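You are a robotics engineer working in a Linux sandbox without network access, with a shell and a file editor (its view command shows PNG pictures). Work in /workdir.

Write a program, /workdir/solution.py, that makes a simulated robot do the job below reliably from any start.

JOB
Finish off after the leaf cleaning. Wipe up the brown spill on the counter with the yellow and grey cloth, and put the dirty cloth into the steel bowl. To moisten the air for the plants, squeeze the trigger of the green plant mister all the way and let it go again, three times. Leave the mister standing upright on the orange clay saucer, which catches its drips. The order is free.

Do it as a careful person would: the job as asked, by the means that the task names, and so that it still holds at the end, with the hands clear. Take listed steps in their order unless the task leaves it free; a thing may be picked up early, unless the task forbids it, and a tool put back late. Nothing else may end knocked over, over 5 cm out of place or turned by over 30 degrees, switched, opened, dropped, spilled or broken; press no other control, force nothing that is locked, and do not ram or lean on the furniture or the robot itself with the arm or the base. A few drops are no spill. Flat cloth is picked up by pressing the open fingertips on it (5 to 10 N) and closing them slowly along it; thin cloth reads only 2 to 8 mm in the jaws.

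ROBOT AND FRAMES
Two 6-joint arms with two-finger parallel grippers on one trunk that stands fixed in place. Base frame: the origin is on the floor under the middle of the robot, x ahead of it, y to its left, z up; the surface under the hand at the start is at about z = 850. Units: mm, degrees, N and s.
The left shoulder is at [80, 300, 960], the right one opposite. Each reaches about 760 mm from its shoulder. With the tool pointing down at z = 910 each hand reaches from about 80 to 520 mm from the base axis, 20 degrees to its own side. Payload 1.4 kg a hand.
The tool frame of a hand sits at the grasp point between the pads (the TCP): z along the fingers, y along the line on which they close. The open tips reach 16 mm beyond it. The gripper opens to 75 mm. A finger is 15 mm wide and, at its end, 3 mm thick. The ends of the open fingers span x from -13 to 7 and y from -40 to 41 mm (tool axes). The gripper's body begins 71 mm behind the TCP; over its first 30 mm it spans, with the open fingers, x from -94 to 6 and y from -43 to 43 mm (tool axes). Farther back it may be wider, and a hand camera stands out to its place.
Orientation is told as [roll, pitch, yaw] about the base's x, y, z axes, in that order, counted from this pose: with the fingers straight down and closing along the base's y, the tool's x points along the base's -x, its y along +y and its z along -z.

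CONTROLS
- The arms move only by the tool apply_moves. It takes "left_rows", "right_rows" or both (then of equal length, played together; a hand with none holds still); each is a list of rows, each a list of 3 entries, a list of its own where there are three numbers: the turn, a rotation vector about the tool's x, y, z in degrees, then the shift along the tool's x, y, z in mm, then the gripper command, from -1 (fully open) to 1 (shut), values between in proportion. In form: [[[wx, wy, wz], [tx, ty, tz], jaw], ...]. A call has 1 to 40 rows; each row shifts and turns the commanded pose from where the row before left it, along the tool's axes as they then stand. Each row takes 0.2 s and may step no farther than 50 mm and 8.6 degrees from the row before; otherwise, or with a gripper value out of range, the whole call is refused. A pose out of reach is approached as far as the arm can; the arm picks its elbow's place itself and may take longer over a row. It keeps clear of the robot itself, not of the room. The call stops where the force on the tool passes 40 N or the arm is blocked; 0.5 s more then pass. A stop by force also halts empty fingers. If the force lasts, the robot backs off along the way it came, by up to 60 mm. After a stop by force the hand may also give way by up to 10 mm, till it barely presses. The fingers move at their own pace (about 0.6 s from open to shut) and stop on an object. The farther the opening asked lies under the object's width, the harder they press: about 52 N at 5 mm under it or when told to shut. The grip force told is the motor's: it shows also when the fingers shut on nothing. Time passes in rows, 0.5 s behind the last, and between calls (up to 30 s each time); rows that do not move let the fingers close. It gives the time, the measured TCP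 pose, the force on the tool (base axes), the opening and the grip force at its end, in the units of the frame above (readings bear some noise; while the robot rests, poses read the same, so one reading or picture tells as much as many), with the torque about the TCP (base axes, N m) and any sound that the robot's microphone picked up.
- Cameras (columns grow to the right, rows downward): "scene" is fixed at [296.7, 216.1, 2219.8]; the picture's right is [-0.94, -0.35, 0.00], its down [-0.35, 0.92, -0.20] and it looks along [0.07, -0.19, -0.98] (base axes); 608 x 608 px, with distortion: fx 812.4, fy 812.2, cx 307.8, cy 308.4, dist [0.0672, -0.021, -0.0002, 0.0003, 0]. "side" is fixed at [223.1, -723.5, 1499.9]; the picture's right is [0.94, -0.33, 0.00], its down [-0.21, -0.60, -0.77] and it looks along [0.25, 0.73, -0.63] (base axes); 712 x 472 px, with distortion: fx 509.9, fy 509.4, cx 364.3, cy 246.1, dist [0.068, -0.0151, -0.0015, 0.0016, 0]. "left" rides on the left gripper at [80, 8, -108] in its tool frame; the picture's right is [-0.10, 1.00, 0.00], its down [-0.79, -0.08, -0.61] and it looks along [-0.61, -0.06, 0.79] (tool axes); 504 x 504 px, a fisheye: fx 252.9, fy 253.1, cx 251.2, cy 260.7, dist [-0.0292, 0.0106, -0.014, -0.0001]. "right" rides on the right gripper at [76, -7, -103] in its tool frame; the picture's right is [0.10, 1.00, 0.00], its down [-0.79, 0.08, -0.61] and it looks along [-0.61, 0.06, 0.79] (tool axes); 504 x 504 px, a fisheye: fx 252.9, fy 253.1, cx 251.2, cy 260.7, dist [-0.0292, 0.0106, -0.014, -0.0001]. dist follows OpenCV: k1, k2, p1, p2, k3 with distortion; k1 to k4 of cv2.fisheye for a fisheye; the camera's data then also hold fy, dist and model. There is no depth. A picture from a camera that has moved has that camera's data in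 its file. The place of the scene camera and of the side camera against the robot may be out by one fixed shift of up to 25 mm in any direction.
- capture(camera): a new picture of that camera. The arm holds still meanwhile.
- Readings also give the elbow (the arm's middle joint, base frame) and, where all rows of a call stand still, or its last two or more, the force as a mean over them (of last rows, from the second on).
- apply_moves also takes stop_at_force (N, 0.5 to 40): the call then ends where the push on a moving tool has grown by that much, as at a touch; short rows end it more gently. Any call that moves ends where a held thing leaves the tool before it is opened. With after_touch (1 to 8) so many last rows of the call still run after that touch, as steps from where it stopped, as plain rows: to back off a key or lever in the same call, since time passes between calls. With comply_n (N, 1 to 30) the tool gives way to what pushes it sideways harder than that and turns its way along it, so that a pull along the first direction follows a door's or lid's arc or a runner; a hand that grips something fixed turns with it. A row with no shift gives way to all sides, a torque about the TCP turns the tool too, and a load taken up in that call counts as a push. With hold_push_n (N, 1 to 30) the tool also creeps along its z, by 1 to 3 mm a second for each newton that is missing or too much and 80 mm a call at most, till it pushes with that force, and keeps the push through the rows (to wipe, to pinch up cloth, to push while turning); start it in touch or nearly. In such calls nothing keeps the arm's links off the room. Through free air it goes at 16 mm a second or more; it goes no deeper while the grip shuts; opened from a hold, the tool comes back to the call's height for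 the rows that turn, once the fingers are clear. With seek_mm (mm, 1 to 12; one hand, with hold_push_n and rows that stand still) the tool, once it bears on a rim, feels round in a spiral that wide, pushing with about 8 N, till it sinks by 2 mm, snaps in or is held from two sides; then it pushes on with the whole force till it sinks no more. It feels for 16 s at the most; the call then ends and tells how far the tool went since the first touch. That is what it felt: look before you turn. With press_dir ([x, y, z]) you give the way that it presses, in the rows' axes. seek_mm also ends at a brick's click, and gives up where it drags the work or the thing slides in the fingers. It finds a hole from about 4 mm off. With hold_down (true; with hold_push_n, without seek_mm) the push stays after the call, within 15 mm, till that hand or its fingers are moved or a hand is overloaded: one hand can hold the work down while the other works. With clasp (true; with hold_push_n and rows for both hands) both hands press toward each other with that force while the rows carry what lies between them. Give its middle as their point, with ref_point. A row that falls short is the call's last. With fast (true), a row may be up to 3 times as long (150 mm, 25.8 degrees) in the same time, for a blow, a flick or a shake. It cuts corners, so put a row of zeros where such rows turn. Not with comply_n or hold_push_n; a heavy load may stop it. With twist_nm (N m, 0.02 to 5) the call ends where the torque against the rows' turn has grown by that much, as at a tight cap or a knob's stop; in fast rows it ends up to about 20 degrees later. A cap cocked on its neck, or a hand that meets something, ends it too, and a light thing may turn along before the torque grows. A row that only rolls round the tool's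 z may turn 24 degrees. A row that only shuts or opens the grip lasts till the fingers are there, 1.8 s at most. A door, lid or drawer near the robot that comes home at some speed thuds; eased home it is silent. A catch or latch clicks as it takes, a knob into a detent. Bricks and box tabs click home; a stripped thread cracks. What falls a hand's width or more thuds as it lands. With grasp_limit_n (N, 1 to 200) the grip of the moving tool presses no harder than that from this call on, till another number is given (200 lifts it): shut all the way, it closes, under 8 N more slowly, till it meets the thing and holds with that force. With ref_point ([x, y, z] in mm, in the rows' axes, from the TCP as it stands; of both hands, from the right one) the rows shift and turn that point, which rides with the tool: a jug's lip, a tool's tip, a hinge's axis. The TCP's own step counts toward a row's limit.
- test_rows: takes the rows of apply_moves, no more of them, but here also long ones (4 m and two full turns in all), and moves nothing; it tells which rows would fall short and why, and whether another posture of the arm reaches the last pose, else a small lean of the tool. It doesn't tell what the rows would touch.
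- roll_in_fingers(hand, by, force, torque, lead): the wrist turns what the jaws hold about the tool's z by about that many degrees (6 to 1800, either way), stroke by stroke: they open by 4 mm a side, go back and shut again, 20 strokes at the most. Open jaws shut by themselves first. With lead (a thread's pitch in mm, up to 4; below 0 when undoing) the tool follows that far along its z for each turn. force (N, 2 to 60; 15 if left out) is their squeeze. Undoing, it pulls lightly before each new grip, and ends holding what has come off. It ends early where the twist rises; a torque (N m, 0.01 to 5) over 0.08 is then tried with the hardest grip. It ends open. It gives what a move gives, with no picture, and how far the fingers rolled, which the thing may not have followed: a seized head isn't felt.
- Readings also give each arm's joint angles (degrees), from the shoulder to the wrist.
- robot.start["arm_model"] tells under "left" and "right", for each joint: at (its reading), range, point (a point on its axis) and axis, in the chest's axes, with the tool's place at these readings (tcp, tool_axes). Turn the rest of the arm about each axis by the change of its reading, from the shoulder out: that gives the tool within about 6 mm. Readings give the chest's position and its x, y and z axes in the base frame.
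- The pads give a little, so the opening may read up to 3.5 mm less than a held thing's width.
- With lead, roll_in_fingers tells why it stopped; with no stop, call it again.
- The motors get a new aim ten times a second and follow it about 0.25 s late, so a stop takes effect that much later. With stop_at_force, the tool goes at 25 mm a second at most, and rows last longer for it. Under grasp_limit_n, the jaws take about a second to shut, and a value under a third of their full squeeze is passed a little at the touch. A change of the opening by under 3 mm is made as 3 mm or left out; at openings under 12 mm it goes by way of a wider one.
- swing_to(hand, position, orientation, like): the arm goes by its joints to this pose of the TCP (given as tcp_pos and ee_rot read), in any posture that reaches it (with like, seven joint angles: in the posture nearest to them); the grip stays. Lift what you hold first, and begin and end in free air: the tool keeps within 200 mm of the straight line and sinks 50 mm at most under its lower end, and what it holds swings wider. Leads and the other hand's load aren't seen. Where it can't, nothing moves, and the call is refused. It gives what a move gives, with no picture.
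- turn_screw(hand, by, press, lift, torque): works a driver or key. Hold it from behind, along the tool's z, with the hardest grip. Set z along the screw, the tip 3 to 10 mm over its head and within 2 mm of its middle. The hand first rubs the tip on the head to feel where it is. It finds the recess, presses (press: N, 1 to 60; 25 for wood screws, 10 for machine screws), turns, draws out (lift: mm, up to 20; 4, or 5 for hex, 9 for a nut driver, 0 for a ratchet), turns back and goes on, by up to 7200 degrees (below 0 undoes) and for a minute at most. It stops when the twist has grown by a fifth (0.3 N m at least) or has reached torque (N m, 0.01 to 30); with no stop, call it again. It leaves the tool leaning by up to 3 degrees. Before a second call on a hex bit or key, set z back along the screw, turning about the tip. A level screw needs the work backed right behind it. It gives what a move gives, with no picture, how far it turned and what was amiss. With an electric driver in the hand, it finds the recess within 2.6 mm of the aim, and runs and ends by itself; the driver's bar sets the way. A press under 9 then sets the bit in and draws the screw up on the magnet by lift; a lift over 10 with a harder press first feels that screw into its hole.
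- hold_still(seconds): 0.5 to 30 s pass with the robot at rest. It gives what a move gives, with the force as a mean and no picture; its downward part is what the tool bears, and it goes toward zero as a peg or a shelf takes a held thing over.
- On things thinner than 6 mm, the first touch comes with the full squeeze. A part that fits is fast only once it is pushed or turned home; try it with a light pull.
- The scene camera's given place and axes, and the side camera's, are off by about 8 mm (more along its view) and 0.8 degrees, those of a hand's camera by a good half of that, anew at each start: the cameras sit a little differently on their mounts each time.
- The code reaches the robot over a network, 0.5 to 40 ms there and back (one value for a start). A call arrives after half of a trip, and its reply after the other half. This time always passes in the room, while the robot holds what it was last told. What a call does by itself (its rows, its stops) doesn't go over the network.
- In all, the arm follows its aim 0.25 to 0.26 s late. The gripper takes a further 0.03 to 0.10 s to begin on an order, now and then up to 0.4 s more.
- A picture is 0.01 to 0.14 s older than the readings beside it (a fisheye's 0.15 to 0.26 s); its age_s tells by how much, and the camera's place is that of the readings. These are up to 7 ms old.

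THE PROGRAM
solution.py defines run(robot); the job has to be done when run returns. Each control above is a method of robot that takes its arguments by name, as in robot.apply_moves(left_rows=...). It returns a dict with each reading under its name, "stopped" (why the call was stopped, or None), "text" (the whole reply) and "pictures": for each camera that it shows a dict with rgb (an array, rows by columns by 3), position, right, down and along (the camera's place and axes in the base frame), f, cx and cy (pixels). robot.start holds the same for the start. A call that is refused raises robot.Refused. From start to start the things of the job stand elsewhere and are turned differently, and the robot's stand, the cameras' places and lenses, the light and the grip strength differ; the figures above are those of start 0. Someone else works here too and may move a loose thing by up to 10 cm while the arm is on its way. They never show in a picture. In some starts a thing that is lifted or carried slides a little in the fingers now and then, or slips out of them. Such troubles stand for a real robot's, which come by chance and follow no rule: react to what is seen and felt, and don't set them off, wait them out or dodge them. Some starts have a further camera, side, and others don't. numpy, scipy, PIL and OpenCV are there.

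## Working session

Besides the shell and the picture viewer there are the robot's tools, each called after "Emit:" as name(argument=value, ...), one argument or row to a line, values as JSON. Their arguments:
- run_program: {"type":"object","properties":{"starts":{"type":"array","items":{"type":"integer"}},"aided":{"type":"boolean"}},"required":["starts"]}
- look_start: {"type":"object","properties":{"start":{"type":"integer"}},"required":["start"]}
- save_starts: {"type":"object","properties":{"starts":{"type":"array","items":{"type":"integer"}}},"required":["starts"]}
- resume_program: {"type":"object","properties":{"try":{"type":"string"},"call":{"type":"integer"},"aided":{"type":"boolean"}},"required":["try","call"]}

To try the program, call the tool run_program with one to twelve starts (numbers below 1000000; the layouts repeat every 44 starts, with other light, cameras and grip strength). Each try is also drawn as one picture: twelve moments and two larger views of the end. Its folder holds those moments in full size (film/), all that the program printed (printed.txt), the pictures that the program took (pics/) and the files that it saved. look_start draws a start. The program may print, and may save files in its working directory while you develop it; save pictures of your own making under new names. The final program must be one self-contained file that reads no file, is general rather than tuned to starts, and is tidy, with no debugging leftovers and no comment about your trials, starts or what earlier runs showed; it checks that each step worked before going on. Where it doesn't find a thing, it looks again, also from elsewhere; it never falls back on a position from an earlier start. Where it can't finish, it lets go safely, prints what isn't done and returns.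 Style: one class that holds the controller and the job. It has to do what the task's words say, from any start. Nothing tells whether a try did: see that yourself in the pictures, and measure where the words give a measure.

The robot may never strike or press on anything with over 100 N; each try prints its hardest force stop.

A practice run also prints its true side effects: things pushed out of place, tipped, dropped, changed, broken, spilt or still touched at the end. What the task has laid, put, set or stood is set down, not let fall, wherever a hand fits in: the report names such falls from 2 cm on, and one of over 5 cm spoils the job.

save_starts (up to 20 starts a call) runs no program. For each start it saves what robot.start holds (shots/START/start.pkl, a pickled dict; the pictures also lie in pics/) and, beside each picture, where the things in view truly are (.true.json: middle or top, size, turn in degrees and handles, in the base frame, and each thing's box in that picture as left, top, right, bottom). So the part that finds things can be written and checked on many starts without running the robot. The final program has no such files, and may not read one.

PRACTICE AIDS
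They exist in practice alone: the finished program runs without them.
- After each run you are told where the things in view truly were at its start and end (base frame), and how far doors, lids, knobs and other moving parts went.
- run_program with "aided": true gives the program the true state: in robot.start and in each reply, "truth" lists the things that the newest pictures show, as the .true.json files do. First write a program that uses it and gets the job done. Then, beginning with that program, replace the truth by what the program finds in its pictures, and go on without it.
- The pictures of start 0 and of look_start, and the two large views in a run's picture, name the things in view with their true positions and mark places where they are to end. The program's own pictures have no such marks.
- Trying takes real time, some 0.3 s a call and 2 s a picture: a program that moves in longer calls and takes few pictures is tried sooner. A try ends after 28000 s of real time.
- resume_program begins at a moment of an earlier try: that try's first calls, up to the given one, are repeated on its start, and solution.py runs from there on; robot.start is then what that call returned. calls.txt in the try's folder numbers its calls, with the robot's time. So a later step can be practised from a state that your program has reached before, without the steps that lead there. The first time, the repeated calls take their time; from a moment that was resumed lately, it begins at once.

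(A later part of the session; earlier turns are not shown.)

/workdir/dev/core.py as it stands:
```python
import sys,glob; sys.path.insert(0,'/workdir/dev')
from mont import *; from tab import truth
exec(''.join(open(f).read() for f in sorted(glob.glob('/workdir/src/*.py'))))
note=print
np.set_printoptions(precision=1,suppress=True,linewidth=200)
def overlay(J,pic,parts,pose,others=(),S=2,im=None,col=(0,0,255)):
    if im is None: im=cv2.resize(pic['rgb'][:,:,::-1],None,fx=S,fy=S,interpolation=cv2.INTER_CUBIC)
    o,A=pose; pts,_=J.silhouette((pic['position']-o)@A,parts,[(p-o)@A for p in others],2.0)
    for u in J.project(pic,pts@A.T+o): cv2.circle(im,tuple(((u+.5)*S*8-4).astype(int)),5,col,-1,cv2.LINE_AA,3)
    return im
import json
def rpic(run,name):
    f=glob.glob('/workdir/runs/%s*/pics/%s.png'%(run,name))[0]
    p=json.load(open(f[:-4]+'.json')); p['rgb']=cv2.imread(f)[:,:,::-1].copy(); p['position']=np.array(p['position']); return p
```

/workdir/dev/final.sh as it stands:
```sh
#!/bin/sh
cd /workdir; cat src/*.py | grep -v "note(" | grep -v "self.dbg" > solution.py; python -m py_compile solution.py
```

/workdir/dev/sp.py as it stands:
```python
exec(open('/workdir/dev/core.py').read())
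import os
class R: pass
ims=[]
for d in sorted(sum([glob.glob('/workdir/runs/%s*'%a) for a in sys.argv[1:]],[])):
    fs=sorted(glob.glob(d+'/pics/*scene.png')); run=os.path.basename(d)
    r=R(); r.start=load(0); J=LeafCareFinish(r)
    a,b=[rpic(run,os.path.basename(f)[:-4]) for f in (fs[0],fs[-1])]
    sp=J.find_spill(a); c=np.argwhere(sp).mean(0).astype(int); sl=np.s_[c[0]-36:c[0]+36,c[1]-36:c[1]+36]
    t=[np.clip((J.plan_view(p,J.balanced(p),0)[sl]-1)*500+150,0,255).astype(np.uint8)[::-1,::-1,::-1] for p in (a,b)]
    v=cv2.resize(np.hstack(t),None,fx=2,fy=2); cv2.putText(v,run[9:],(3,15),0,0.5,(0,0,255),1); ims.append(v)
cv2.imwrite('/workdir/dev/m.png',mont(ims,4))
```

```bash
cd /workdir && cat src/60_mister.py
```

```text
    # --------------------------------------------------------------- the mister

    def search_mister(self, pic, green):
        """Roughly where a hand's camera shows the mister, some way from its last known place."""
        body, label, _ = self.mister_parts()
        evidence = np.clip(green / np.percentile(pic['rgb'][..., 1], 80) / 0.06 - 1.3, -1, 1).astype(np.float32)
        layers = [(None, label), (evidence, body)]
        foot, axes = self.mister
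        ahead = self.unit((foot - pic['position']) * LEVEL)
        ways = np.array([np.cross(UP, ahead), UP])
        for reach, depths in ((70, (-40, -20, 0, 20, 40)), (12, (-10, 0, 10))):
            matches = [self.match_model(pic, layers, (foot + depth * ahead, axes), ways, reach) for depth in depths]
            foot = max(matches, key=lambda match: match[0])[2][0]
        return foot

    def sight_mister(self, hand):
        """The mister's pose as the hand's camera shows it near its last known place, or None."""
        pic = self.look(hand)
        green = self.greenness(pic['rgb'])
        body, label, head = self.mister_parts()
        position, axes = self.pose(hand)
        hidden = [part @ axes.T + position for part in sum(self.finger_parts(self.readings[hand + '_opening']), [])]
        middle = np.array([0, 0, 150.0])
        layers = [(green, [part - middle for part in body]), (None, [part - middle for part in label + head])]
        foot, stand = self.mister
        guesses = [self.mister, (foot, self.turn(-self.lean(self.mister)) @ stand)]
        guesses += [(foot + 205 * (stand - swung)[:, 2], swung)
                    for swung in self.turn(np.outer([-5, -10, 7], stand[:, 1])) @ stand]
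        guesses += [(foot + 12 * way, stand) for way in np.vstack([axes.T, -axes.T])]
        if np.linalg.norm(self.collar(self.mister) - position) > 80:
            guesses.insert(0, (self.search_mister(pic, green), stand))
        fits = []
        for foot, stand in guesses:
            fits.append(self.fit_model(pic, layers, (foot + stand @ middle, stand),
                                       [15, 15, 15, 5, 5, 3], [16, 10, 6, 3, 2], hidden))
            if fits[-1][1] > 0.85:
                break
        (origin, axes), share = max(fits, key=lambda fit: fit[1])
        self.dbg = (pic, share, 0, (origin - axes @ middle, axes), hidden)
        return (origin - axes @ middle, axes) if share > 0.6 and axes[2, 2] > 0.92 else None

    def grip_on(self, mister, yaw, place, back=0.0):
        """Tool pose for a grip from the side at this yaw against the mister, or that far before it."""
        foot, axes = mister
        forward, height, rise = place
        tool = axes @ self.attitude(0, -90 - rise, yaw)
        return foot + axes @ ([forward, 0, height] - self.turn(yaw * UP) @ [back, 0, 0]) - tool @ EDGE_POINT, tool

    def grip_room(self, hand, mister, yaw, place, back=STAND_OFF):
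        return self.ease(hand, [self.grip_on(mister, yaw, place, each) for each in (back, 0)], with_mister=False)

    def choose_grip(self, hand, mister, place):
        """The merit and the yaw against the mister of this hand's best grip."""
        return max((self.grip_room(hand, mister, side + skew, place) - 0.7 * abs(skew), side + skew)
                   for side in (-90, 90) for skew in (-12, -6, 0, 6, 12))

    @staticmethod
    def collar(mister):
        return mister[0] + 160 * mister[1][:, 2]

    @staticmethod
    def lean(mister):
        """The turn by which the mister is out of upright, as a rotation vector in degrees."""
        return np.degrees(np.cross(UP, mister[1][:, 2]))

    def straighten(self, hand, seen):
        """Learn the hand's slant from the mister, seen standing upright; returns that as it would be seen now."""
        position, axes = self.pose(hand)
        ways = np.array([self.joints(hand, (position, axes))[1][1], axes[:, 2]]) * LEVEL
        self.slant[hand] += np.linalg.solve(ways @ ways.T + 0.03 * np.eye(2), ways @ self.lean(seen))
        spin = self.pose(hand)[1] @ axes.T
        note('   slant', self.slant[hand])
        return position + spin @ (seen[0] - position), spin @ seen[1]

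    def adopt(self, hand, seen):
        """Set the hand's frame by the mister, which it sees where it is known to stand."""
        shift = self.collar(self.mister) - self.collar(seen)
        self.shift_frame(hand, shift)
        self.mister = seen[0] + shift, seen[1]

    def approach_mister(self, hand, yaw, place, opening, daring):
        """Bring the fingers to just before the mister; tells whether it was found there, with the room foreseen.

        daring: by how many mm more than usual the room may turn out less.
        """
        self.opening[hand] = FULL_OPENING
        least_room = min(self.grip_room(hand, self.mister, yaw, place) - 6, 14) - daring
        way = self.clear_way(hand, self.grip_on(self.mister, yaw, place, STAND_OFF))
        if way is None:
            raise RuntimeError(f'the {hand} hand has no clear way to the mister')
        if not self.follow(hand, way):
            return False
        seen = self.sight_mister(hand)
        if seen is None or np.linalg.norm(self.collar(seen) - self.collar(self.mister)) > 70:
            return False
        self.adopt(hand, self.straighten(hand, seen))
        self.opening[hand] = opening
        for back in (62, 32):
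            if self.grip_room(hand, self.mister, yaw, place, back) < least_room:
                return False
            self.settle(hand, self.grip_on(self.mister, yaw, place, back), within=2.5, tries=3, step=20)
            seen = self.sight_mister(hand)
            if seen is None or np.linalg.norm(self.collar(seen) - self.collar(self.mister)) > 18:
                return False
            self.adopt(hand, self.straighten(hand, seen))
        return not self.things_moved()

    def enclose_mister(self, hand, yaw, place):
        """Set the fingers on both sides of the collar, their sloping upper edge at the height of the trigger's knee."""
        for attempt in range(6):
            position = self.pose(hand)[0]
            goal = self.grip_on(self.mister, yaw, place)
            sink, aside, deeper = (position - goal[0]) @ goal[1]
            too_high = EDGE_SLOPE * deeper - sink
            if abs(aside) < 3.5 and abs(sink) < 5 and abs(deeper) < 6 and abs(too_high) < 2 + 0.3 * attempt:
                return True
            if deeper < -15:
                self.settle(hand, self.grip_on(self.mister, yaw, place, 12), within=2, tries=3, step=10)
            self.settle(hand, goal, within=1.5, tries=2, step=8)
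            seen = self.sight_mister(hand)
            if (seen is None or np.linalg.norm(self.collar(seen) - self.collar(self.mister)) > 8
                    or np.linalg.norm(self.lean(seen)) > 4):
                return False
            self.adopt(hand, seen)
        return False

    def withdraw(self, hand):
        """Draw the fingers back from the mister and raise them, as far from it as the things behind the hand allow."""
        pose = position, axes = self.pose(hand)
        ahead = self.unit(axes[:, 2] * LEVEL)
        lead = (self.collar(self.mister) - position) @ ahead - 40 * abs(self.mister[1][:, 0] @ ahead)
        ways = [(gap, self.way_out(hand, pose, lead + 14 - gap, tilt))
                for gap, tilt in itertools.product((38, 30, 22, 14, 8), (90, 110))]
        _, way = max(ways, key=lambda way: min(way[0], 10 + self.ease(hand, way[1], with_mister=False)))
        note('   way out', _, round(lead), round(self.tilt_of(way[-1][1])), self.room(hand, self.trace([pose, *way]), False)[::3].round())
        self.move(hand, *way, self.reachable(hand, (way[-1][0] + 55 * UP, way[-1][1]), EASY_SLACK), step=15)

    def way_out(self, hand, pose, lead, tilt=110):
        """Poses that lead back and up from the mister's collar, which is by lead farther ahead than in a grip."""
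        position, axes = pose
        ahead = self.unit(axes[:, 2] * LEVEL)
        raised = self.turn(min(0, self.tilt_of(axes) - tilt) * axes[:, 1]) @ axes
        return [self.reachable(hand, (position - max(0, back - lead) * ahead + rise * UP, tool), EASY_SLACK)
                for back, rise, tool in ((12, 0, axes), (42, 22, axes), (50, 100, raised))]

    def squeeze(self, hand):
        """Pull the trigger and let it go; tells whether it went all the way."""
        position, axes = self.command[hand]
        # The hand follows the trigger, so that the bottle stays where it stands. It also rises a little,
        # since fingers that sink below the trigger's knee tip the bottle.
        commands = [(position + share * (2 * UP - 7 * self.mister[1][:, 0]), axes) for share in np.linspace(0, 1, 5)]
        openings = np.linspace(FULL_OPENING, 30, 5)
        shut, back = [1, 2, 3, 4, 4, 4, 4, 4], [3, 2, 1, 0, 0, 0, 0]
        reply = self.play(hand, [commands[i] for i in shut], openings[shut])
        note('   squeezed', reply[hand + '_opening'], reply[hand + '_gripper_force'])
        self.play(hand, [commands[i] for i in back], openings[back])
        return 'click' in reply['text'] or (44 < reply[hand + '_opening'] < 53 and reply[hand + '_gripper_force'] > 15)

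    def await_mister(self, hand, yaw):
        """Keep the fingers round where the mister will stand till it neither rocks nor leans; tells if it stands."""
        for _ in range(6):
            seen = self.sight_mister(hand)
            if seen is not None and np.linalg.norm(self.lean(seen)) < 2.5:
                self.mister = seen
                return True
            if seen is not None:
                self.mister = np.r_[seen[0][:2], self.mister[0][2]], self.turn(-self.lean(seen)) @ seen[1]
                self.settle(hand, self.grip_on(self.mister, yaw, TRIGGER_GRIP), within=2, tries=2, step=4)
            self.robot.hold_still(seconds=1.5)
        return False

    def mist(self):
        for attempt in range(8):
            if self.squeezes == SQUEEZES:
                return
            self.survey('mister', 'bowl')
            grips = {each: self.choose_grip(each, self.mister, TRIGGER_GRIP) for each in HANDS}
            hand = max(HANDS, key=lambda each: grips[each][0] - 15 * (each == self.bowl_hand()))
            merit, yaw = grips[hand]
            if merit < -20:
                raise RuntimeError('the trigger is out of reach')
            self.park(self.other(hand))
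            if not self.approach_mister(hand, yaw, TRIGGER_GRIP, FULL_OPENING, 5 * attempt):
                self.back_away(hand)
                continue
            while self.squeezes < SQUEEZES:
                squeezed = self.enclose_mister(hand, yaw, TRIGGER_GRIP) and self.squeeze(hand)
                self.squeezes += squeezed
                if not (self.await_mister(hand, yaw) and squeezed):
                    break
            self.withdraw(hand)
        if self.squeezes < SQUEEZES:
            raise RuntimeError(f'the trigger was squeezed only {self.squeezes} times')

    def back_away(self, hand):
        if np.linalg.norm(self.pose(hand)[0] - self.collar(self.mister)) < 90:
            self.withdraw(hand)

    def held_at(self, hold, foot, yaw, lean=0):
        """Tool pose that has the held mister with its foot there; hold is its pose in the tool frame."""
        tool = self.attitude(0, -90, yaw)
        tipped = self.turn(-lean * tool[:, 1])
        tool = tipped @ self.turn(np.degrees(np.cross(tool @ hold[1][:, 2], UP))) @ tool
        return foot + 160 * tipped[:, 2] + 33 * np.sin(np.radians(lean)) * UP - tool @ self.collar(hold), tool

    def planned_hold(self, yaw, place):
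        position, axes = self.grip_on((np.zeros(3), np.eye(3)), yaw, place)
        return -position @ axes, axes.T

    def stance_pose(self, hand, hold, spot, stance, height=0.0):
        """Tool pose with the mister on or over a spot; a stance is a yaw, how far short of the spot, and a lean."""
        yaw, short, lean = stance
        return self.held_at(hold, spot - short * self.unit((spot - self.base[hand]) * LEVEL) + height * UP, yaw, lean)

    def over_spot(self, hand, hold, spot, stance):
        pose = self.stance_pose(hand, hold, spot, stance, COUNTER + self.carry_height - spot[2])
        return self.reachable(hand, pose, EASY_SLACK)

    def stance_merit(self, hand, hold, spot, stance):
        over, down = self.over_spot(hand, hold, spot, stance), self.stance_pose(hand, hold, spot, stance)
        way_out = self.way_out(hand, down, 160 * np.sin(np.radians(stance[2])))
        room = self.ease(hand, [over, down, *way_out], with_mister=False, enough=27)
        return room - 0.4 * stance[1] - 0.7 * stance[2] - 0.03 * abs(stance[0])

    def stances(self, hand, hold, spot):
        """Merits and stances with which the held mister can be stood on a spot and let go, best first."""
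        choices = [max((self.stance_merit(hand, hold, spot, (yaw, *stretch)), (yaw, *stretch))
                       for yaw in yaws for stretch in STRETCHES)
                   for yaws in self.bearing(hand, spot) + np.arange(-70, 71, 10).reshape(5, 3)]
        return [choice for choice in sorted(choices, reverse=True) if choice[0] >= max(choices)[0] - 12]

    def adjusted_stance(self, hand, spot, stance):
        """This stance, or another at its yaw that serves much better."""
        return max(((stance[0], *stretch) for stretch in STRETCHES),
                   key=lambda each: self.stance_merit(hand, self.hold, spot, each) + 5 * (each == stance))

    def carry_way(self, hand, hold, spot, stances):
        """The stance and the poses of the best way to over this spot, no higher than the bowl makes it."""
        start = self.pose(hand)
        first = np.r_[(start[0] + start[1] @ self.collar(hold))[:2], 0, self.yaw_of(start[1]), 0]
        scale = np.array([20, 20, 20, 10, 5])

        def poses(values, end):
            return [*(self.held_at(hold, [x, y, COUNTER + height], yaw, lean)
                      for x, y, height, yaw, lean in values.reshape(3, 5) * scale), end]

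        def cost(values, end):
            positions, axes = self.trace([start, *poses(values, end)])
            bottle = positions + axes @ (hold[0] + 100 * hold[1][:, 2])
            room = np.minimum(self.from_post(bottle, self.bowl, BOWL_RADIUS, 200) - BOTTLE_RADIUS,
                              self.room(hand, (positions, axes), with_mister=False, dip=LOADED_DIP))
            _, _, heights, yaws, leans = (values.reshape(3, 5) * scale).T
            turning = (np.diff(np.r_[first[3], yaws]) ** 2).sum()
            return self.way_cost(positions, room, 0.01) + 0.012 * heights.sum() + 0.04 * leans.sum() + 0.001 * turning

        lowest = self.carry_height + LOADED_DIP / 2
        bounds = np.array([(300, 900), (-500, 300), (lowest, 130), (-90, 90), (0, 14)]) / scale[:, None]
        ways = []
        for (merit, stance), height in itertools.product(stances[:3], (lowest, 115)):
            end = self.over_spot(hand, hold, spot, stance)
            guess = first + np.outer([0.1, 0.5, 0.9], np.r_[spot[:2], 0, stance[0], stance[2]] - first)
            guess[:, 2] = height
            best = optimize.minimize(cost, (guess / scale).ravel(), (end,), 'L-BFGS-B', bounds=np.tile(bounds, (3, 1)),
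                                     options={'maxiter': 15, 'eps': 0.02})
            ways.append((merit - best.fun, stance, poses(best.x, end)))
        return max(ways, key=lambda way: way[0])[1:]

    def gripping(self, hand):
        return 17 < self.readings[hand + '_opening'] < 34

    def follow_hold(self, hand):
        if self.hold is not None:
            position, axes = self.pose(hand)
            self.mister = position + axes @ self.hold[0], axes @ self.hold[1]

    def check_hold(self, hand):
        """Look how the mister sits in the fingers now; tells whether it was seen."""
        self.follow_hold(hand)
        seen = self.sight_mister(hand)
        if seen is not None:
            position, axes = self.pose(hand)
            self.mister, self.hold = seen, (axes.T @ (seen[0] - position), axes.T @ seen[1])
        return seen is not None

    def bear(self, hand, weight, pose, step=12):
        self.load[hand] = weight
        return self.move(hand, pose, step=step)

    def grip_mister(self, hand):
        """Shut the fingers on the collar; tells whether the mister is held."""
        self.set_opening(hand, 0, rows=5, rest=3)
        if not (self.gripping(hand) and self.check_hold(hand)):
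            return False
        self.mister = self.straighten(hand, self.mister)
        return True

    def hoist(self, hand):
        """See to it that the arm bears the held mister well over the counter; tells whether it does."""
        for _ in range(5):
            position, axes = self.pose(hand)
            height = (position + axes @ self.hold[0])[2] - COUNTER
            if not self.gripping(hand) or (self.load[hand] and height > CARRY_HEIGHT / 2):
                return self.gripping(hand)
            # One steady move: an arm that trails this far counts as blocked if it pauses before the load comes free.
            goal = position + max(self.carry_height + 5 - height, 15) * UP, axes
            if self.bear(hand, MISTER_WEIGHT, goal, step=9):
                note('   hoisted', self.pose(hand)[0] - goal[0], 'lag', round(self.lag(hand)))
                self.learn_trim(hand, goal)
        return False

    def stand_mister(self, hand, goal):
        """Lower the mister till something bears it; tells whether that was at the height it should be."""
        self.settle(hand, (goal[0] + 8 * UP, goal[1]), within=3, tries=2, step=14)
        self.trim[hand][:] = 0
        self.bear(hand, 0.0, goal, step=7)
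        note('   too high by', self.pose(hand)[0] - goal[0])
        return self.pose(hand)[0][2] < goal[0][2] + 13

    def let_go_mister(self, hand):
        """Open the fingers, shift them till the mister neither leans nor hangs on them, and draw them back."""
        self.trim[hand][:] = 0
        self.bear(hand, 0.0, self.pose(hand), step=8)
        self.follow_hold(hand)
        self.hold = None
        self.set_opening(hand, self.readings[hand + '_opening'] - 5)
        self.set_opening(hand, COLLAR_OPENING, rows=4, rest=2)
        for _ in range(8):
            self.mister = self.sight_mister(hand) or self.mister
            self.place_from_above(hand)
            position, axes = self.pose(hand)
            sink, aside, deeper = EDGE_POINT - (self.mister[0] + 167 * self.mister[1][:, 2] - position) @ axes
            too_high = EDGE_SLOPE * deeper - sink
            if deeper < -25 or (too_high < 4.5 and abs(aside) < 4.5):
                break
            place = position - aside * axes[:, 1] - max(0, too_high) * UP
            poses = [(place, self.turn(dip * axes[:, 1]) @ axes) for dip in (0, 4, 8, 12)]
            self.settle(hand, max(poses, key=lambda pose: self.ease(hand, [pose], with_mister=False, enough=15)),
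                        within=2.5, tries=2, step=8)
        self.withdraw(hand)

    def spoilt_hold(self, hand, first_hold, spot):
        """Whether the mister has slid in the fingers so far that a new grip serves much better at this spot."""
        if np.linalg.norm(self.collar(self.hold) - self.collar(first_hold)) < 7:
            return False
        merit, first_merit = (self.stances(hand, hold, spot)[0][0] for hold in (self.hold, first_hold))
        return merit < min(first_merit - 10, 0)

    def carry_mister(self, hand, first_hold, staging=None):
        """Carry the held mister to the saucer, or to a staging spot and its stance, and stand it there."""
        stance = None
        for _ in range(12):
            if not self.hoist(hand):
                break
            self.check_hold(hand)
            self.place_from_above(hand)
            spot = self.saucer + SAUCER_FLOOR * UP
            if staging is None and first_hold is not None and self.spoilt_hold(hand, first_hold, spot):
                staging, stance = self.staging_place(hand, self.hold, hand), None
            spot = spot if staging is None else staging[0]
            if stance is None or np.linalg.norm((self.mister[0] - spot)[:2]) > 50:
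                stances = self.stances(hand, self.hold, spot) if staging is None else [(30, staging[1])]
                note('   stances', [(round(m), np.round(s)) for m, s in stances])
                stance, way = self.carry_way(hand, self.hold, spot, stances)
                self.follow(hand, way, step=20)
                continue
            if staging is None:
                stance = self.adjusted_stance(hand, spot, stance)
            over = self.over_spot(hand, self.hold, spot, stance)
            distance = np.linalg.norm((over[0] - self.pose(hand)[0])[:2])
            note('   over', np.round(stance), round(self.stance_merit(hand, self.hold, spot, stance)), self.pose(hand)[0] - over[0], round(distance), 'lag', round(self.lag(hand)))
            if distance > (6 if self.lag(hand) < LONGEST_LAG else 10):
                self.settle(hand, over, within=3, tries=3, step=20)
            elif self.stand_mister(hand, self.stance_pose(hand, self.hold, spot, stance)):
                return
        if self.gripping(hand):
            self.stand_aside(hand)

    def stand_aside(self, hand):
        """Stand the held mister on the counter where it is, or beside the saucer toward the middle of the counter."""
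        def room(spot):
            return min(self.ease(hand, [self.held_at(self.hold, spot, yaw)], with_mister=False),
                       np.linalg.norm(spot - self.bowl) - BOWL_RADIUS - 40)

        position, axes = self.pose(hand)
        foot, yaw = (position + axes @ self.collar(self.hold)) * LEVEL + COUNTER * UP, self.yaw_of(axes)
        if np.linalg.norm(foot - self.saucer) < SAUCER_RADIUS + 50:
            angles = np.copysign(np.arange(60, 181, 20), -self.saucer[1])
            foot = max((self.saucer + self.turn(angle * UP) @ [SAUCER_RADIUS + 50, 0, 0] for angle in angles), key=room)
            self.bear(hand, MISTER_WEIGHT, self.held_at(self.hold, foot + self.carry_height * UP, yaw))
        self.stand_mister(hand, self.held_at(self.hold, foot, yaw))

    def place_from_above(self, hand):
        """Look from above for the saucer and the bowl, and set the hand's frame by the mister's head over it."""
        pic = self.look('scene')
        self.refresh(pic, 'saucer', 'bowl')
        _, share, pose = self.match_mister(pic, self.mister, 18, head_only=True)
        note('   head', '%.2f' % share, pose[0] - self.mister[0])
        if share > 0.5:
            self.shift_frame(hand, pose[0] - self.mister[0])
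            self.mister = pose

    def staging_place(self, hand, hold, taker):
        """A spot and a stance where this hand can stand the mister so that the taker gets a good grip on it."""
        choices = []
        for x, y, yaw in itertools.product(range(590, 750, 30), range(-120, 130, 30), range(-30, 31, 15)):
            foot = np.array([x, y, COUNTER])
            gaps = [np.linalg.norm(foot - self.saucer) - SAUCER_RADIUS, np.linalg.norm(foot - self.bowl) - BOWL_RADIUS]
            if self.cloth is not None:
                gaps.append(np.linalg.norm(self.cloth - foot[:2], axis=1).min() - 25)
            if self.spill is not None:
                gaps.append(np.linalg.norm(PLAN[self.spill] - foot[:2], axis=1).min())
            pose = self.held_at(hold, foot, yaw)
            merit = min(min(gaps) - 40, 2 * self.joints(hand, self.as_read(hand, pose))[2])
            if merit > 10:
                merit = min(merit, self.ease(hand, [pose, *self.way_out(hand, pose, 0)], with_mister=False),
                            *(self.choose_grip(taker, (foot, pose[1] @ hold[1]), place)[0] for place in COLLAR_GRIPS))
                way = np.linalg.norm((foot - self.mister[0])[:2])
                choices.append((merit - 0.02 * way - 0.05 * abs(yaw), foot, (yaw, 0, 0)))
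        if not choices:
            raise RuntimeError('there is no place to hand the mister over')
        return max(choices, key=lambda choice: choice[0])[1:]

    def on_saucer(self):
        return np.linalg.norm((self.mister[0] - self.saucer)[:2]) < 27

    def leaving_merit(self, hand, yaw, place):
        """How well the mister can be left on the saucer from this grip."""
        return self.stances(hand, self.planned_hold(yaw, place), self.saucer + SAUCER_FLOOR * UP)[0][0]

    def plan_placing(self, daring):
        """The next grip on the collar: its hand, yaw and place, and its staging if the other hand is to take over."""
        plans = []
        for hand, place in itertools.product(HANDS, COLLAR_GRIPS):
            taking, yaw = self.choose_grip(hand, self.mister, place)
            helping, helper_yaw = self.choose_grip(self.other(hand), self.mister, COLLAR_GRIPS[0])
            leaving = self.leaving_merit(hand, yaw, place)
            note('   plan', hand, np.round([taking, helping, leaving]))
            plans += [(leaving + min(taking, 25), False, hand, yaw, place),
                      (leaving + min(helping, 25) - 3 - daring, True, self.other(hand), helper_yaw, COLLAR_GRIPS[0])]
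        merit, staged, hand, yaw, place = max(plans)
        if merit < -70:
            raise RuntimeError('the mister or the saucer is out of reach')
        staging = self.staging_place(hand, self.planned_hold(yaw, place), self.other(hand)) if staged else None
        return hand, yaw, place, staging

    def place_mister(self):
        for attempt in range(10):
            self.survey('mister', 'saucer', 'bowl')
            if self.on_saucer():
                return
            self.refresh(self.look('scene'), 'cloth')
            hand, yaw, place, staging = self.plan_placing(4 * attempt)
            self.park(self.other(hand))
            if not self.approach_mister(hand, yaw, place, COLLAR_OPENING, 4 * attempt):
                self.back_away(hand)
                continue
            if staging is None:
                place = max(COLLAR_GRIPS, key=lambda each: self.leaving_merit(hand, yaw, each)
                            + min(self.grip_room(hand, self.mister, yaw, each, 32), 25))
                note('   place', place)
            if self.enclose_mister(hand, yaw, place) and self.grip_mister(hand):
                self.carry_mister(hand, self.planned_hold(yaw, place) if attempt < 5 else None, staging)
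            self.let_go_mister(hand)
            self.park(hand)
        raise RuntimeError('the mister is not on the saucer')
```

```bash
cd /workdir && cat src/70_cloth.py src/80_job.py src/90_run.py
```

```text
    # ---------------------------------------------------------------- the cloth

    def cloth_middle(self):
        return np.r_[self.cloth.mean(0), COUNTER]

    def choose_pinch(self, hand, middle, tilts=(10, 20, 30, 35), near=None):
        """Merit, tilt and yaw of the best pinch there: closing along the cloth's length, and at a yaw near that one."""
        short = np.linalg.eigh(np.cov(self.cloth.T))[1][:, 0]
        across = np.degrees(np.arctan2(short[1], short[0]))
        choices = []
        for tilt, yaw in itertools.product(tilts, self.bearing(hand, middle) + np.arange(-90, 91, 10)):
            way = [self.tool_pose(middle + height * UP, tilt, yaw) for height in (CLOTH_HOVER, CLOTH_TOUCH)]
            skew = abs((yaw - across + 90) % 180 - 90)
            cost = 0.1 * skew + 0.1 * tilt + (0 if near is None else 0.1 * abs(yaw - near))
            choices.append((self.ease(hand, way) - cost, tilt, yaw))
        return max(choices)

    def plan_pinch(self, hand, **wishes):
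        """Merit, tilt, yaw and place of the best pinch, which is as near to the cloth's middle as the arm allows."""
        middle = self.cloth_middle()
        plans = [(*self.choose_pinch(hand, middle, **wishes), middle)]
        if plans[0][0] < 15:
            for reach, angle in itertools.product((25, 50), range(0, 360, 45)):
                place = middle + self.turn(angle * UP) @ [reach, 0, 0]
                if (np.linalg.norm(self.cloth - place[:2], axis=1) < 20).sum() * PLAN_STEP ** 2 > 1100:
                    merit, tilt, yaw = self.choose_pinch(hand, place, **wishes)
                    plans.append((merit - 0.15 * reach, tilt, yaw, place))
        return max(plans, key=lambda plan: plan[0])

    def press(self, hand, force, pose):
        """Press down at a pose with this force, or with as much of it as the arm can without seeming blocked."""
        shifts = self.jacobian(hand, pose)[:3]
        give = np.linalg.norm(shifts @ (SOFTNESS * shifts[2]))
        self.bear(hand, -min(force, 0.85 * LONGEST_LAG / give), pose, step=7)

    def pinch_cloth(self, hand, **wishes):
        """Press the open fingertips on the cloth and shut them; returns the pose there, or None."""
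        self.opening[hand] = FULL_OPENING
        for _ in range(5):
            merit, tilt, yaw, planned = self.plan_pinch(hand, **wishes)
            way = self.clear_way(hand, self.tool_pose(planned + CLOTH_HOVER * UP, tilt, yaw))
            if merit < -5 or way is None:
                return None
            if not self.follow(hand, way):
                continue
            seen = self.find_cloth(self.look(hand), near=planned)
            if seen is None:
                return None
            self.cloth = seen
            merit, tilt, yaw, place = self.plan_pinch(hand, tilts=(tilt,), near=yaw)
            position, axes = self.tool_pose(place + CLOTH_TOUCH * UP, tilt, yaw)
            note('   cloth by hand', place - planned, len(self.cloth), merit, tilt, yaw)
            if (np.linalg.norm(place - planned) < 35
                    and self.ease(hand, [self.pose(hand), (position + 25 * UP, axes)]) > min(merit, 20) - 8):
                break
        else:
            return None
        self.settle(hand, (position + 25 * UP, axes), within=4, tries=2, step=20)
        self.press(hand, PINCH_FORCE / 2, (position, axes))
        position[2] = self.pose(hand)[0][2]
        for _ in range(3):
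            self.press(hand, PINCH_FORCE, (position, axes))
            note('   pressed', self.pose(hand)[0] - position, position, self.load[hand], self.lag(hand))
            if self.set_opening(hand, 0, rows=12, rest=2):
                break
            self.opening[hand] = self.readings[hand + '_opening']
        note('   pinched', self.readings[hand + '_opening'], self.pose(hand)[0] - position)
        if self.holding_cloth(hand):
            return position, axes
        self.let_go_cloth(hand)
        return None

    def holding_cloth(self, hand):
        return self.readings[hand + '_opening'] > 1.2

    def let_go_cloth(self, hand, rise=CLOTH_HOVER):
        self.trim[hand][:] = 0
        position, axes = self.pose(hand)
        self.bear(hand, 0.0, (position, axes))
        self.set_opening(hand, 50, rows=4, rest=1)
        self.move(hand, (np.r_[position[:2], max(position[2], COUNTER + rise)], axes), step=20)

    def plan_wipe(self, hand):
        """Tilt, yaw and the far ends of three strokes that take the cloth over the whole spill."""
        points = np.c_[PLAN[self.spill], np.full(self.spill.sum(), COUNTER + CLOTH_TOUCH)]
        middle = (points.min(0) + points.max(0)) / 2
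        plans = []
        for tilt, yaw in itertools.product((25, 35), range(-120, -29, 10) if hand == LEFT else range(30, 121, 10)):
            ahead, aside = self.turn(yaw * UP).T[:2]
            far = ((points - middle) @ ahead).max()
            ends, lacking = [], 0
            for lane in (0, -25, 25):
                for short in range(0, 121, 10):
                    end = middle + lane * aside + (far - short) * ahead
                    if self.ease(hand, [self.tool_pose(end, tilt, yaw)]) >= 22:
                        break
                ends.append(end)
                lacking += short / 3
            start = middle - 130 * ahead
            merit = self.ease(hand, [self.tool_pose(start, tilt, yaw)]) - 0.5 * lacking - 0.5 * abs(abs(yaw) - 90)
            plans.append((merit, tilt, yaw, start, ends))
        return max(plans, key=lambda plan: plan[0])

    def drag(self, hand, height, tilt, yaw, *places):
        """Slide the pinched cloth through these places; tells whether it is still held."""
        self.move(hand, *(self.tool_pose([*place[:2], height], tilt, yaw) for place in places), step=20)
        return self.holding_cloth(hand)

    def spill_left(self, pic):
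        """How many square mm of the spill's place look brown, and how many are hidden."""
        brown = self.brownness(pic)
        place = ndimage.binary_dilation(self.spill, iterations=4)
        around = ndimage.binary_dilation(self.spill, iterations=16) & ~place & np.isfinite(brown)
        level = np.median(brown[around]) if around.any() else 0.0
        seen = ndimage.binary_erosion(np.isfinite(brown), iterations=2)
        left, hidden = (brown > level + 0.035) & seen & place, self.spill & ~seen
        return left.sum() * PLAN_STEP ** 2, hidden.sum() * PLAN_STEP ** 2

    def hand_over_place(self, hand, tilt, yaw):
        """Where this hand can leave the cloth so that the other one reaches it, about as far in as it lay."""
        def merit(place):
            beyond = place + 20 * self.unit((place - self.base[self.other(hand)]) * LEVEL)
            reach = min(self.ease(hand, [self.tool_pose(place + CLOTH_TOUCH * UP, tilt, yaw)]),
                        self.choose_pinch(self.other(hand), beyond, tilts=(20, 35))[0])
            return reach + 0.1 * min(np.linalg.norm(place - self.bowl), 280) - abs(place - middle) @ [0.1, 0.03, 0]

        middle = np.array([np.clip(self.cloth_middle()[0], 420, 520), 0, COUNTER])
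        return max((middle + [x, y, 0] for x in (-60, -30, 0) for y in range(-90, 121, 30)), key=merit)

    def wipe_strokes(self, hand, pinch):
        """Slide the pinched cloth over the spill, lane by lane; tells whether the spill is gone."""
        height = pinch[0][2]
        self.press(hand, WIPE_FORCE, pinch)
        for _ in range(3):
            for lane in range(3):
                self.refresh(self.look('scene'), 'bowl')
                _, tilt, yaw, start, ends = self.plan_wipe(hand)
                if not self.drag(hand, height, tilt, yaw, start, ends[lane], start):
                    return False
            if not self.drag(hand, height, tilt, yaw, start - self.turn(yaw * UP) @ [50, 0, 0]):
                return False
            if self.spill_gone():
                self.drag(hand, height, tilt, yaw, self.hand_over_place(hand, tilt, yaw))
                return True
        return False

    def spill_gone(self):
        brown, hidden = self.spill_left(self.look('scene'))
        return brown < 40 and hidden < 0.25 * self.spill.sum() * PLAN_STEP ** 2

    def wipe(self):
        if self.spill is None:
            self.survey('spill')
        for _ in range(5):
            self.survey('cloth', 'bowl')
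            hand = self.other(self.bowl_hand())
            _, tilt, yaw, _, _ = self.plan_wipe(hand)
            pinch = self.pinch_cloth(hand, tilts=(tilt,), near=yaw)
            wiped = pinch is not None and self.wipe_strokes(hand, pinch)
            if pinch is not None:
                self.let_go_cloth(hand)
            self.park(hand)
            if wiped:
                return
        raise RuntimeError('the spill is not wiped up')

    def bowl_way(self, hand):
        """The best way down into the bowl: its merit and its poses."""
        ways = []
        bearing = self.bearing(hand, self.bowl)
        for tilt, shift, low in itertools.product((0, 8, 16, 24, 32), range(-20, 41, 10), (45, 55, 65, 80)):
            place = self.bowl + self.turn(bearing * UP) @ [shift, 0, 0]
            way = [self.tool_pose(self.bowl + CLOTH_CLEAR * UP, 70, bearing),
                   self.tool_pose(place + 200 * UP, 42, bearing),
                   self.tool_pose(place + 130 * UP, max(tilt, 15), bearing),
                   self.tool_pose(place + low * UP, tilt, bearing)]
            ways.append((self.ease(hand, way[-1:], enough=32) - 0.3 * low - 0.05 * abs(shift), way))
        ways = sorted(ways, key=lambda way: -way[0])[:12]
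        return max(((merit + self.ease(hand, way, enough=25), way) for merit, way in ways), key=lambda way: way[0])

    def cloth_in_bowl(self):
        """Whether the cloth shows through the bowl's mouth and nowhere else."""
        eye = np.array(self.robot.start['pictures']['scene']['position'])
        at_rim = self.cloth + (eye[:2] - self.cloth) * (BOWL_HEIGHT - 10) / (eye[2] - COUNTER - 10)
        return np.mean(np.linalg.norm(at_rim - self.bowl[:2], axis=1) < BOWL_RADIUS) > 0.98

    def carry_cloth(self, hand, pinch):
        """Lift the pinched cloth, lower it into the bowl and let it go there."""
        position, axes = pinch
        self.bear(hand, CLOTH_WEIGHT, (position + 40 * UP, axes))
        if not self.holding_cloth(hand):
            return self.let_go_cloth(hand)
        raised = [max(position[0], self.bowl[0] - 20), position[1], COUNTER + CLOTH_CLEAR]
        self.move(hand, self.tool_pose(raised, 75, self.yaw_of(axes)), step=25)
        for _ in range(3):
            self.refresh(self.look('scene'), 'bowl')
            way = self.bowl_way(hand)[1]
            if not self.holding_cloth(hand) or np.linalg.norm(way[0][0] - self.pose(hand)[0]) < 20:
                break
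            self.move(hand, way[0], step=25)
        if not self.holding_cloth(hand):
            return self.set_opening(hand, FULL_OPENING)
        self.move(hand, *way[1:], step=20)
        self.let_go_cloth(hand, rise=0)
        self.move(hand, *way[2:0:-1], step=25)

    def pass_cloth(self, hand):
        """Slide the cloth with this hand to where the other one reaches it."""
        pinch = self.pinch_cloth(hand)
        if pinch is not None:
            tilt, yaw = self.tilt_of(pinch[1]), self.yaw_of(pinch[1])
            self.press(hand, WIPE_FORCE, pinch)
            self.drag(hand, pinch[0][2], tilt, yaw, self.hand_over_place(hand, tilt, yaw))
            self.let_go_cloth(hand)
        self.park(hand)

    def stow_cloth(self):
        for _ in range(6):
            self.survey('cloth', 'bowl')
            if self.cloth_in_bowl():
                return
            hand = self.bowl_hand()
            pinch = self.pinch_cloth(hand) if self.plan_pinch(hand)[0] >= 3 else None
            if pinch is not None:
                self.carry_cloth(hand, pinch)
            self.park(hand)
            if pinch is None:
                self.pass_cloth(self.other(hand))
        raise RuntimeError('the cloth is not in the bowl')

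    # ------------------------------------------------------------------ the job

    def free_hands(self):
        """Put down whatever is held, and take the hands away."""
        for hand in HANDS:
            if self.hold is not None and self.gripping(hand):
                self.stand_aside(hand)
                self.let_go_mister(hand)
            self.load[hand] = 0.0
            self.set_opening(hand, FULL_OPENING, rows=4)
            self.park(hand)

    def attempt(self, step):
        """Do one step, beginning anew where it fails; returns what kept it from being done, or None."""
        for _ in range(2):
            try:
                return step()
            except (RuntimeError, ValueError, self.robot.Refused) as trouble:
                reason = str(trouble)
            try:
                self.free_hands()
            except (RuntimeError, ValueError, self.robot.Refused):
                pass
        return reason

    def finish(self):
        for hand in HANDS:
            self.take_in(hand, self.robot.start)
        self.refresh(self.look('scene'), 'spill', 'cloth', 'mister', 'leaves')
        steps = [('misting', self.mist), ('mister on the saucer', self.place_mister),
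                 ('wiping', self.wipe), ('cloth in the bowl', self.stow_cloth)]
        # The mister's steps come up again at the end, in case they failed or no longer hold.
        troubles = {name: self.attempt(step) for name, step in steps + steps[:2]}
        for name, trouble in troubles.items():
            if trouble:
                print(f'Not done: {name} ({trouble})')


def run(robot):
    LeafCareFinish(robot).finish()
```

```bash
cd /workdir && sh dev/final.sh && python dev/lint.py; awk 'length>120' solution.py; wc -l solution.py; md5sum solution.py; python dev/sp.py 049_start
```

```text
unused constants []
unused methods ['find_mister', 'find_bowl', 'find_saucer', 'find_leaves', 'find_spill', '__init__']
unknown attrs set() unread set()
1526 solution.py
3a29194c03e71d1d6b7bb91b67e0b99c  solution.py
```

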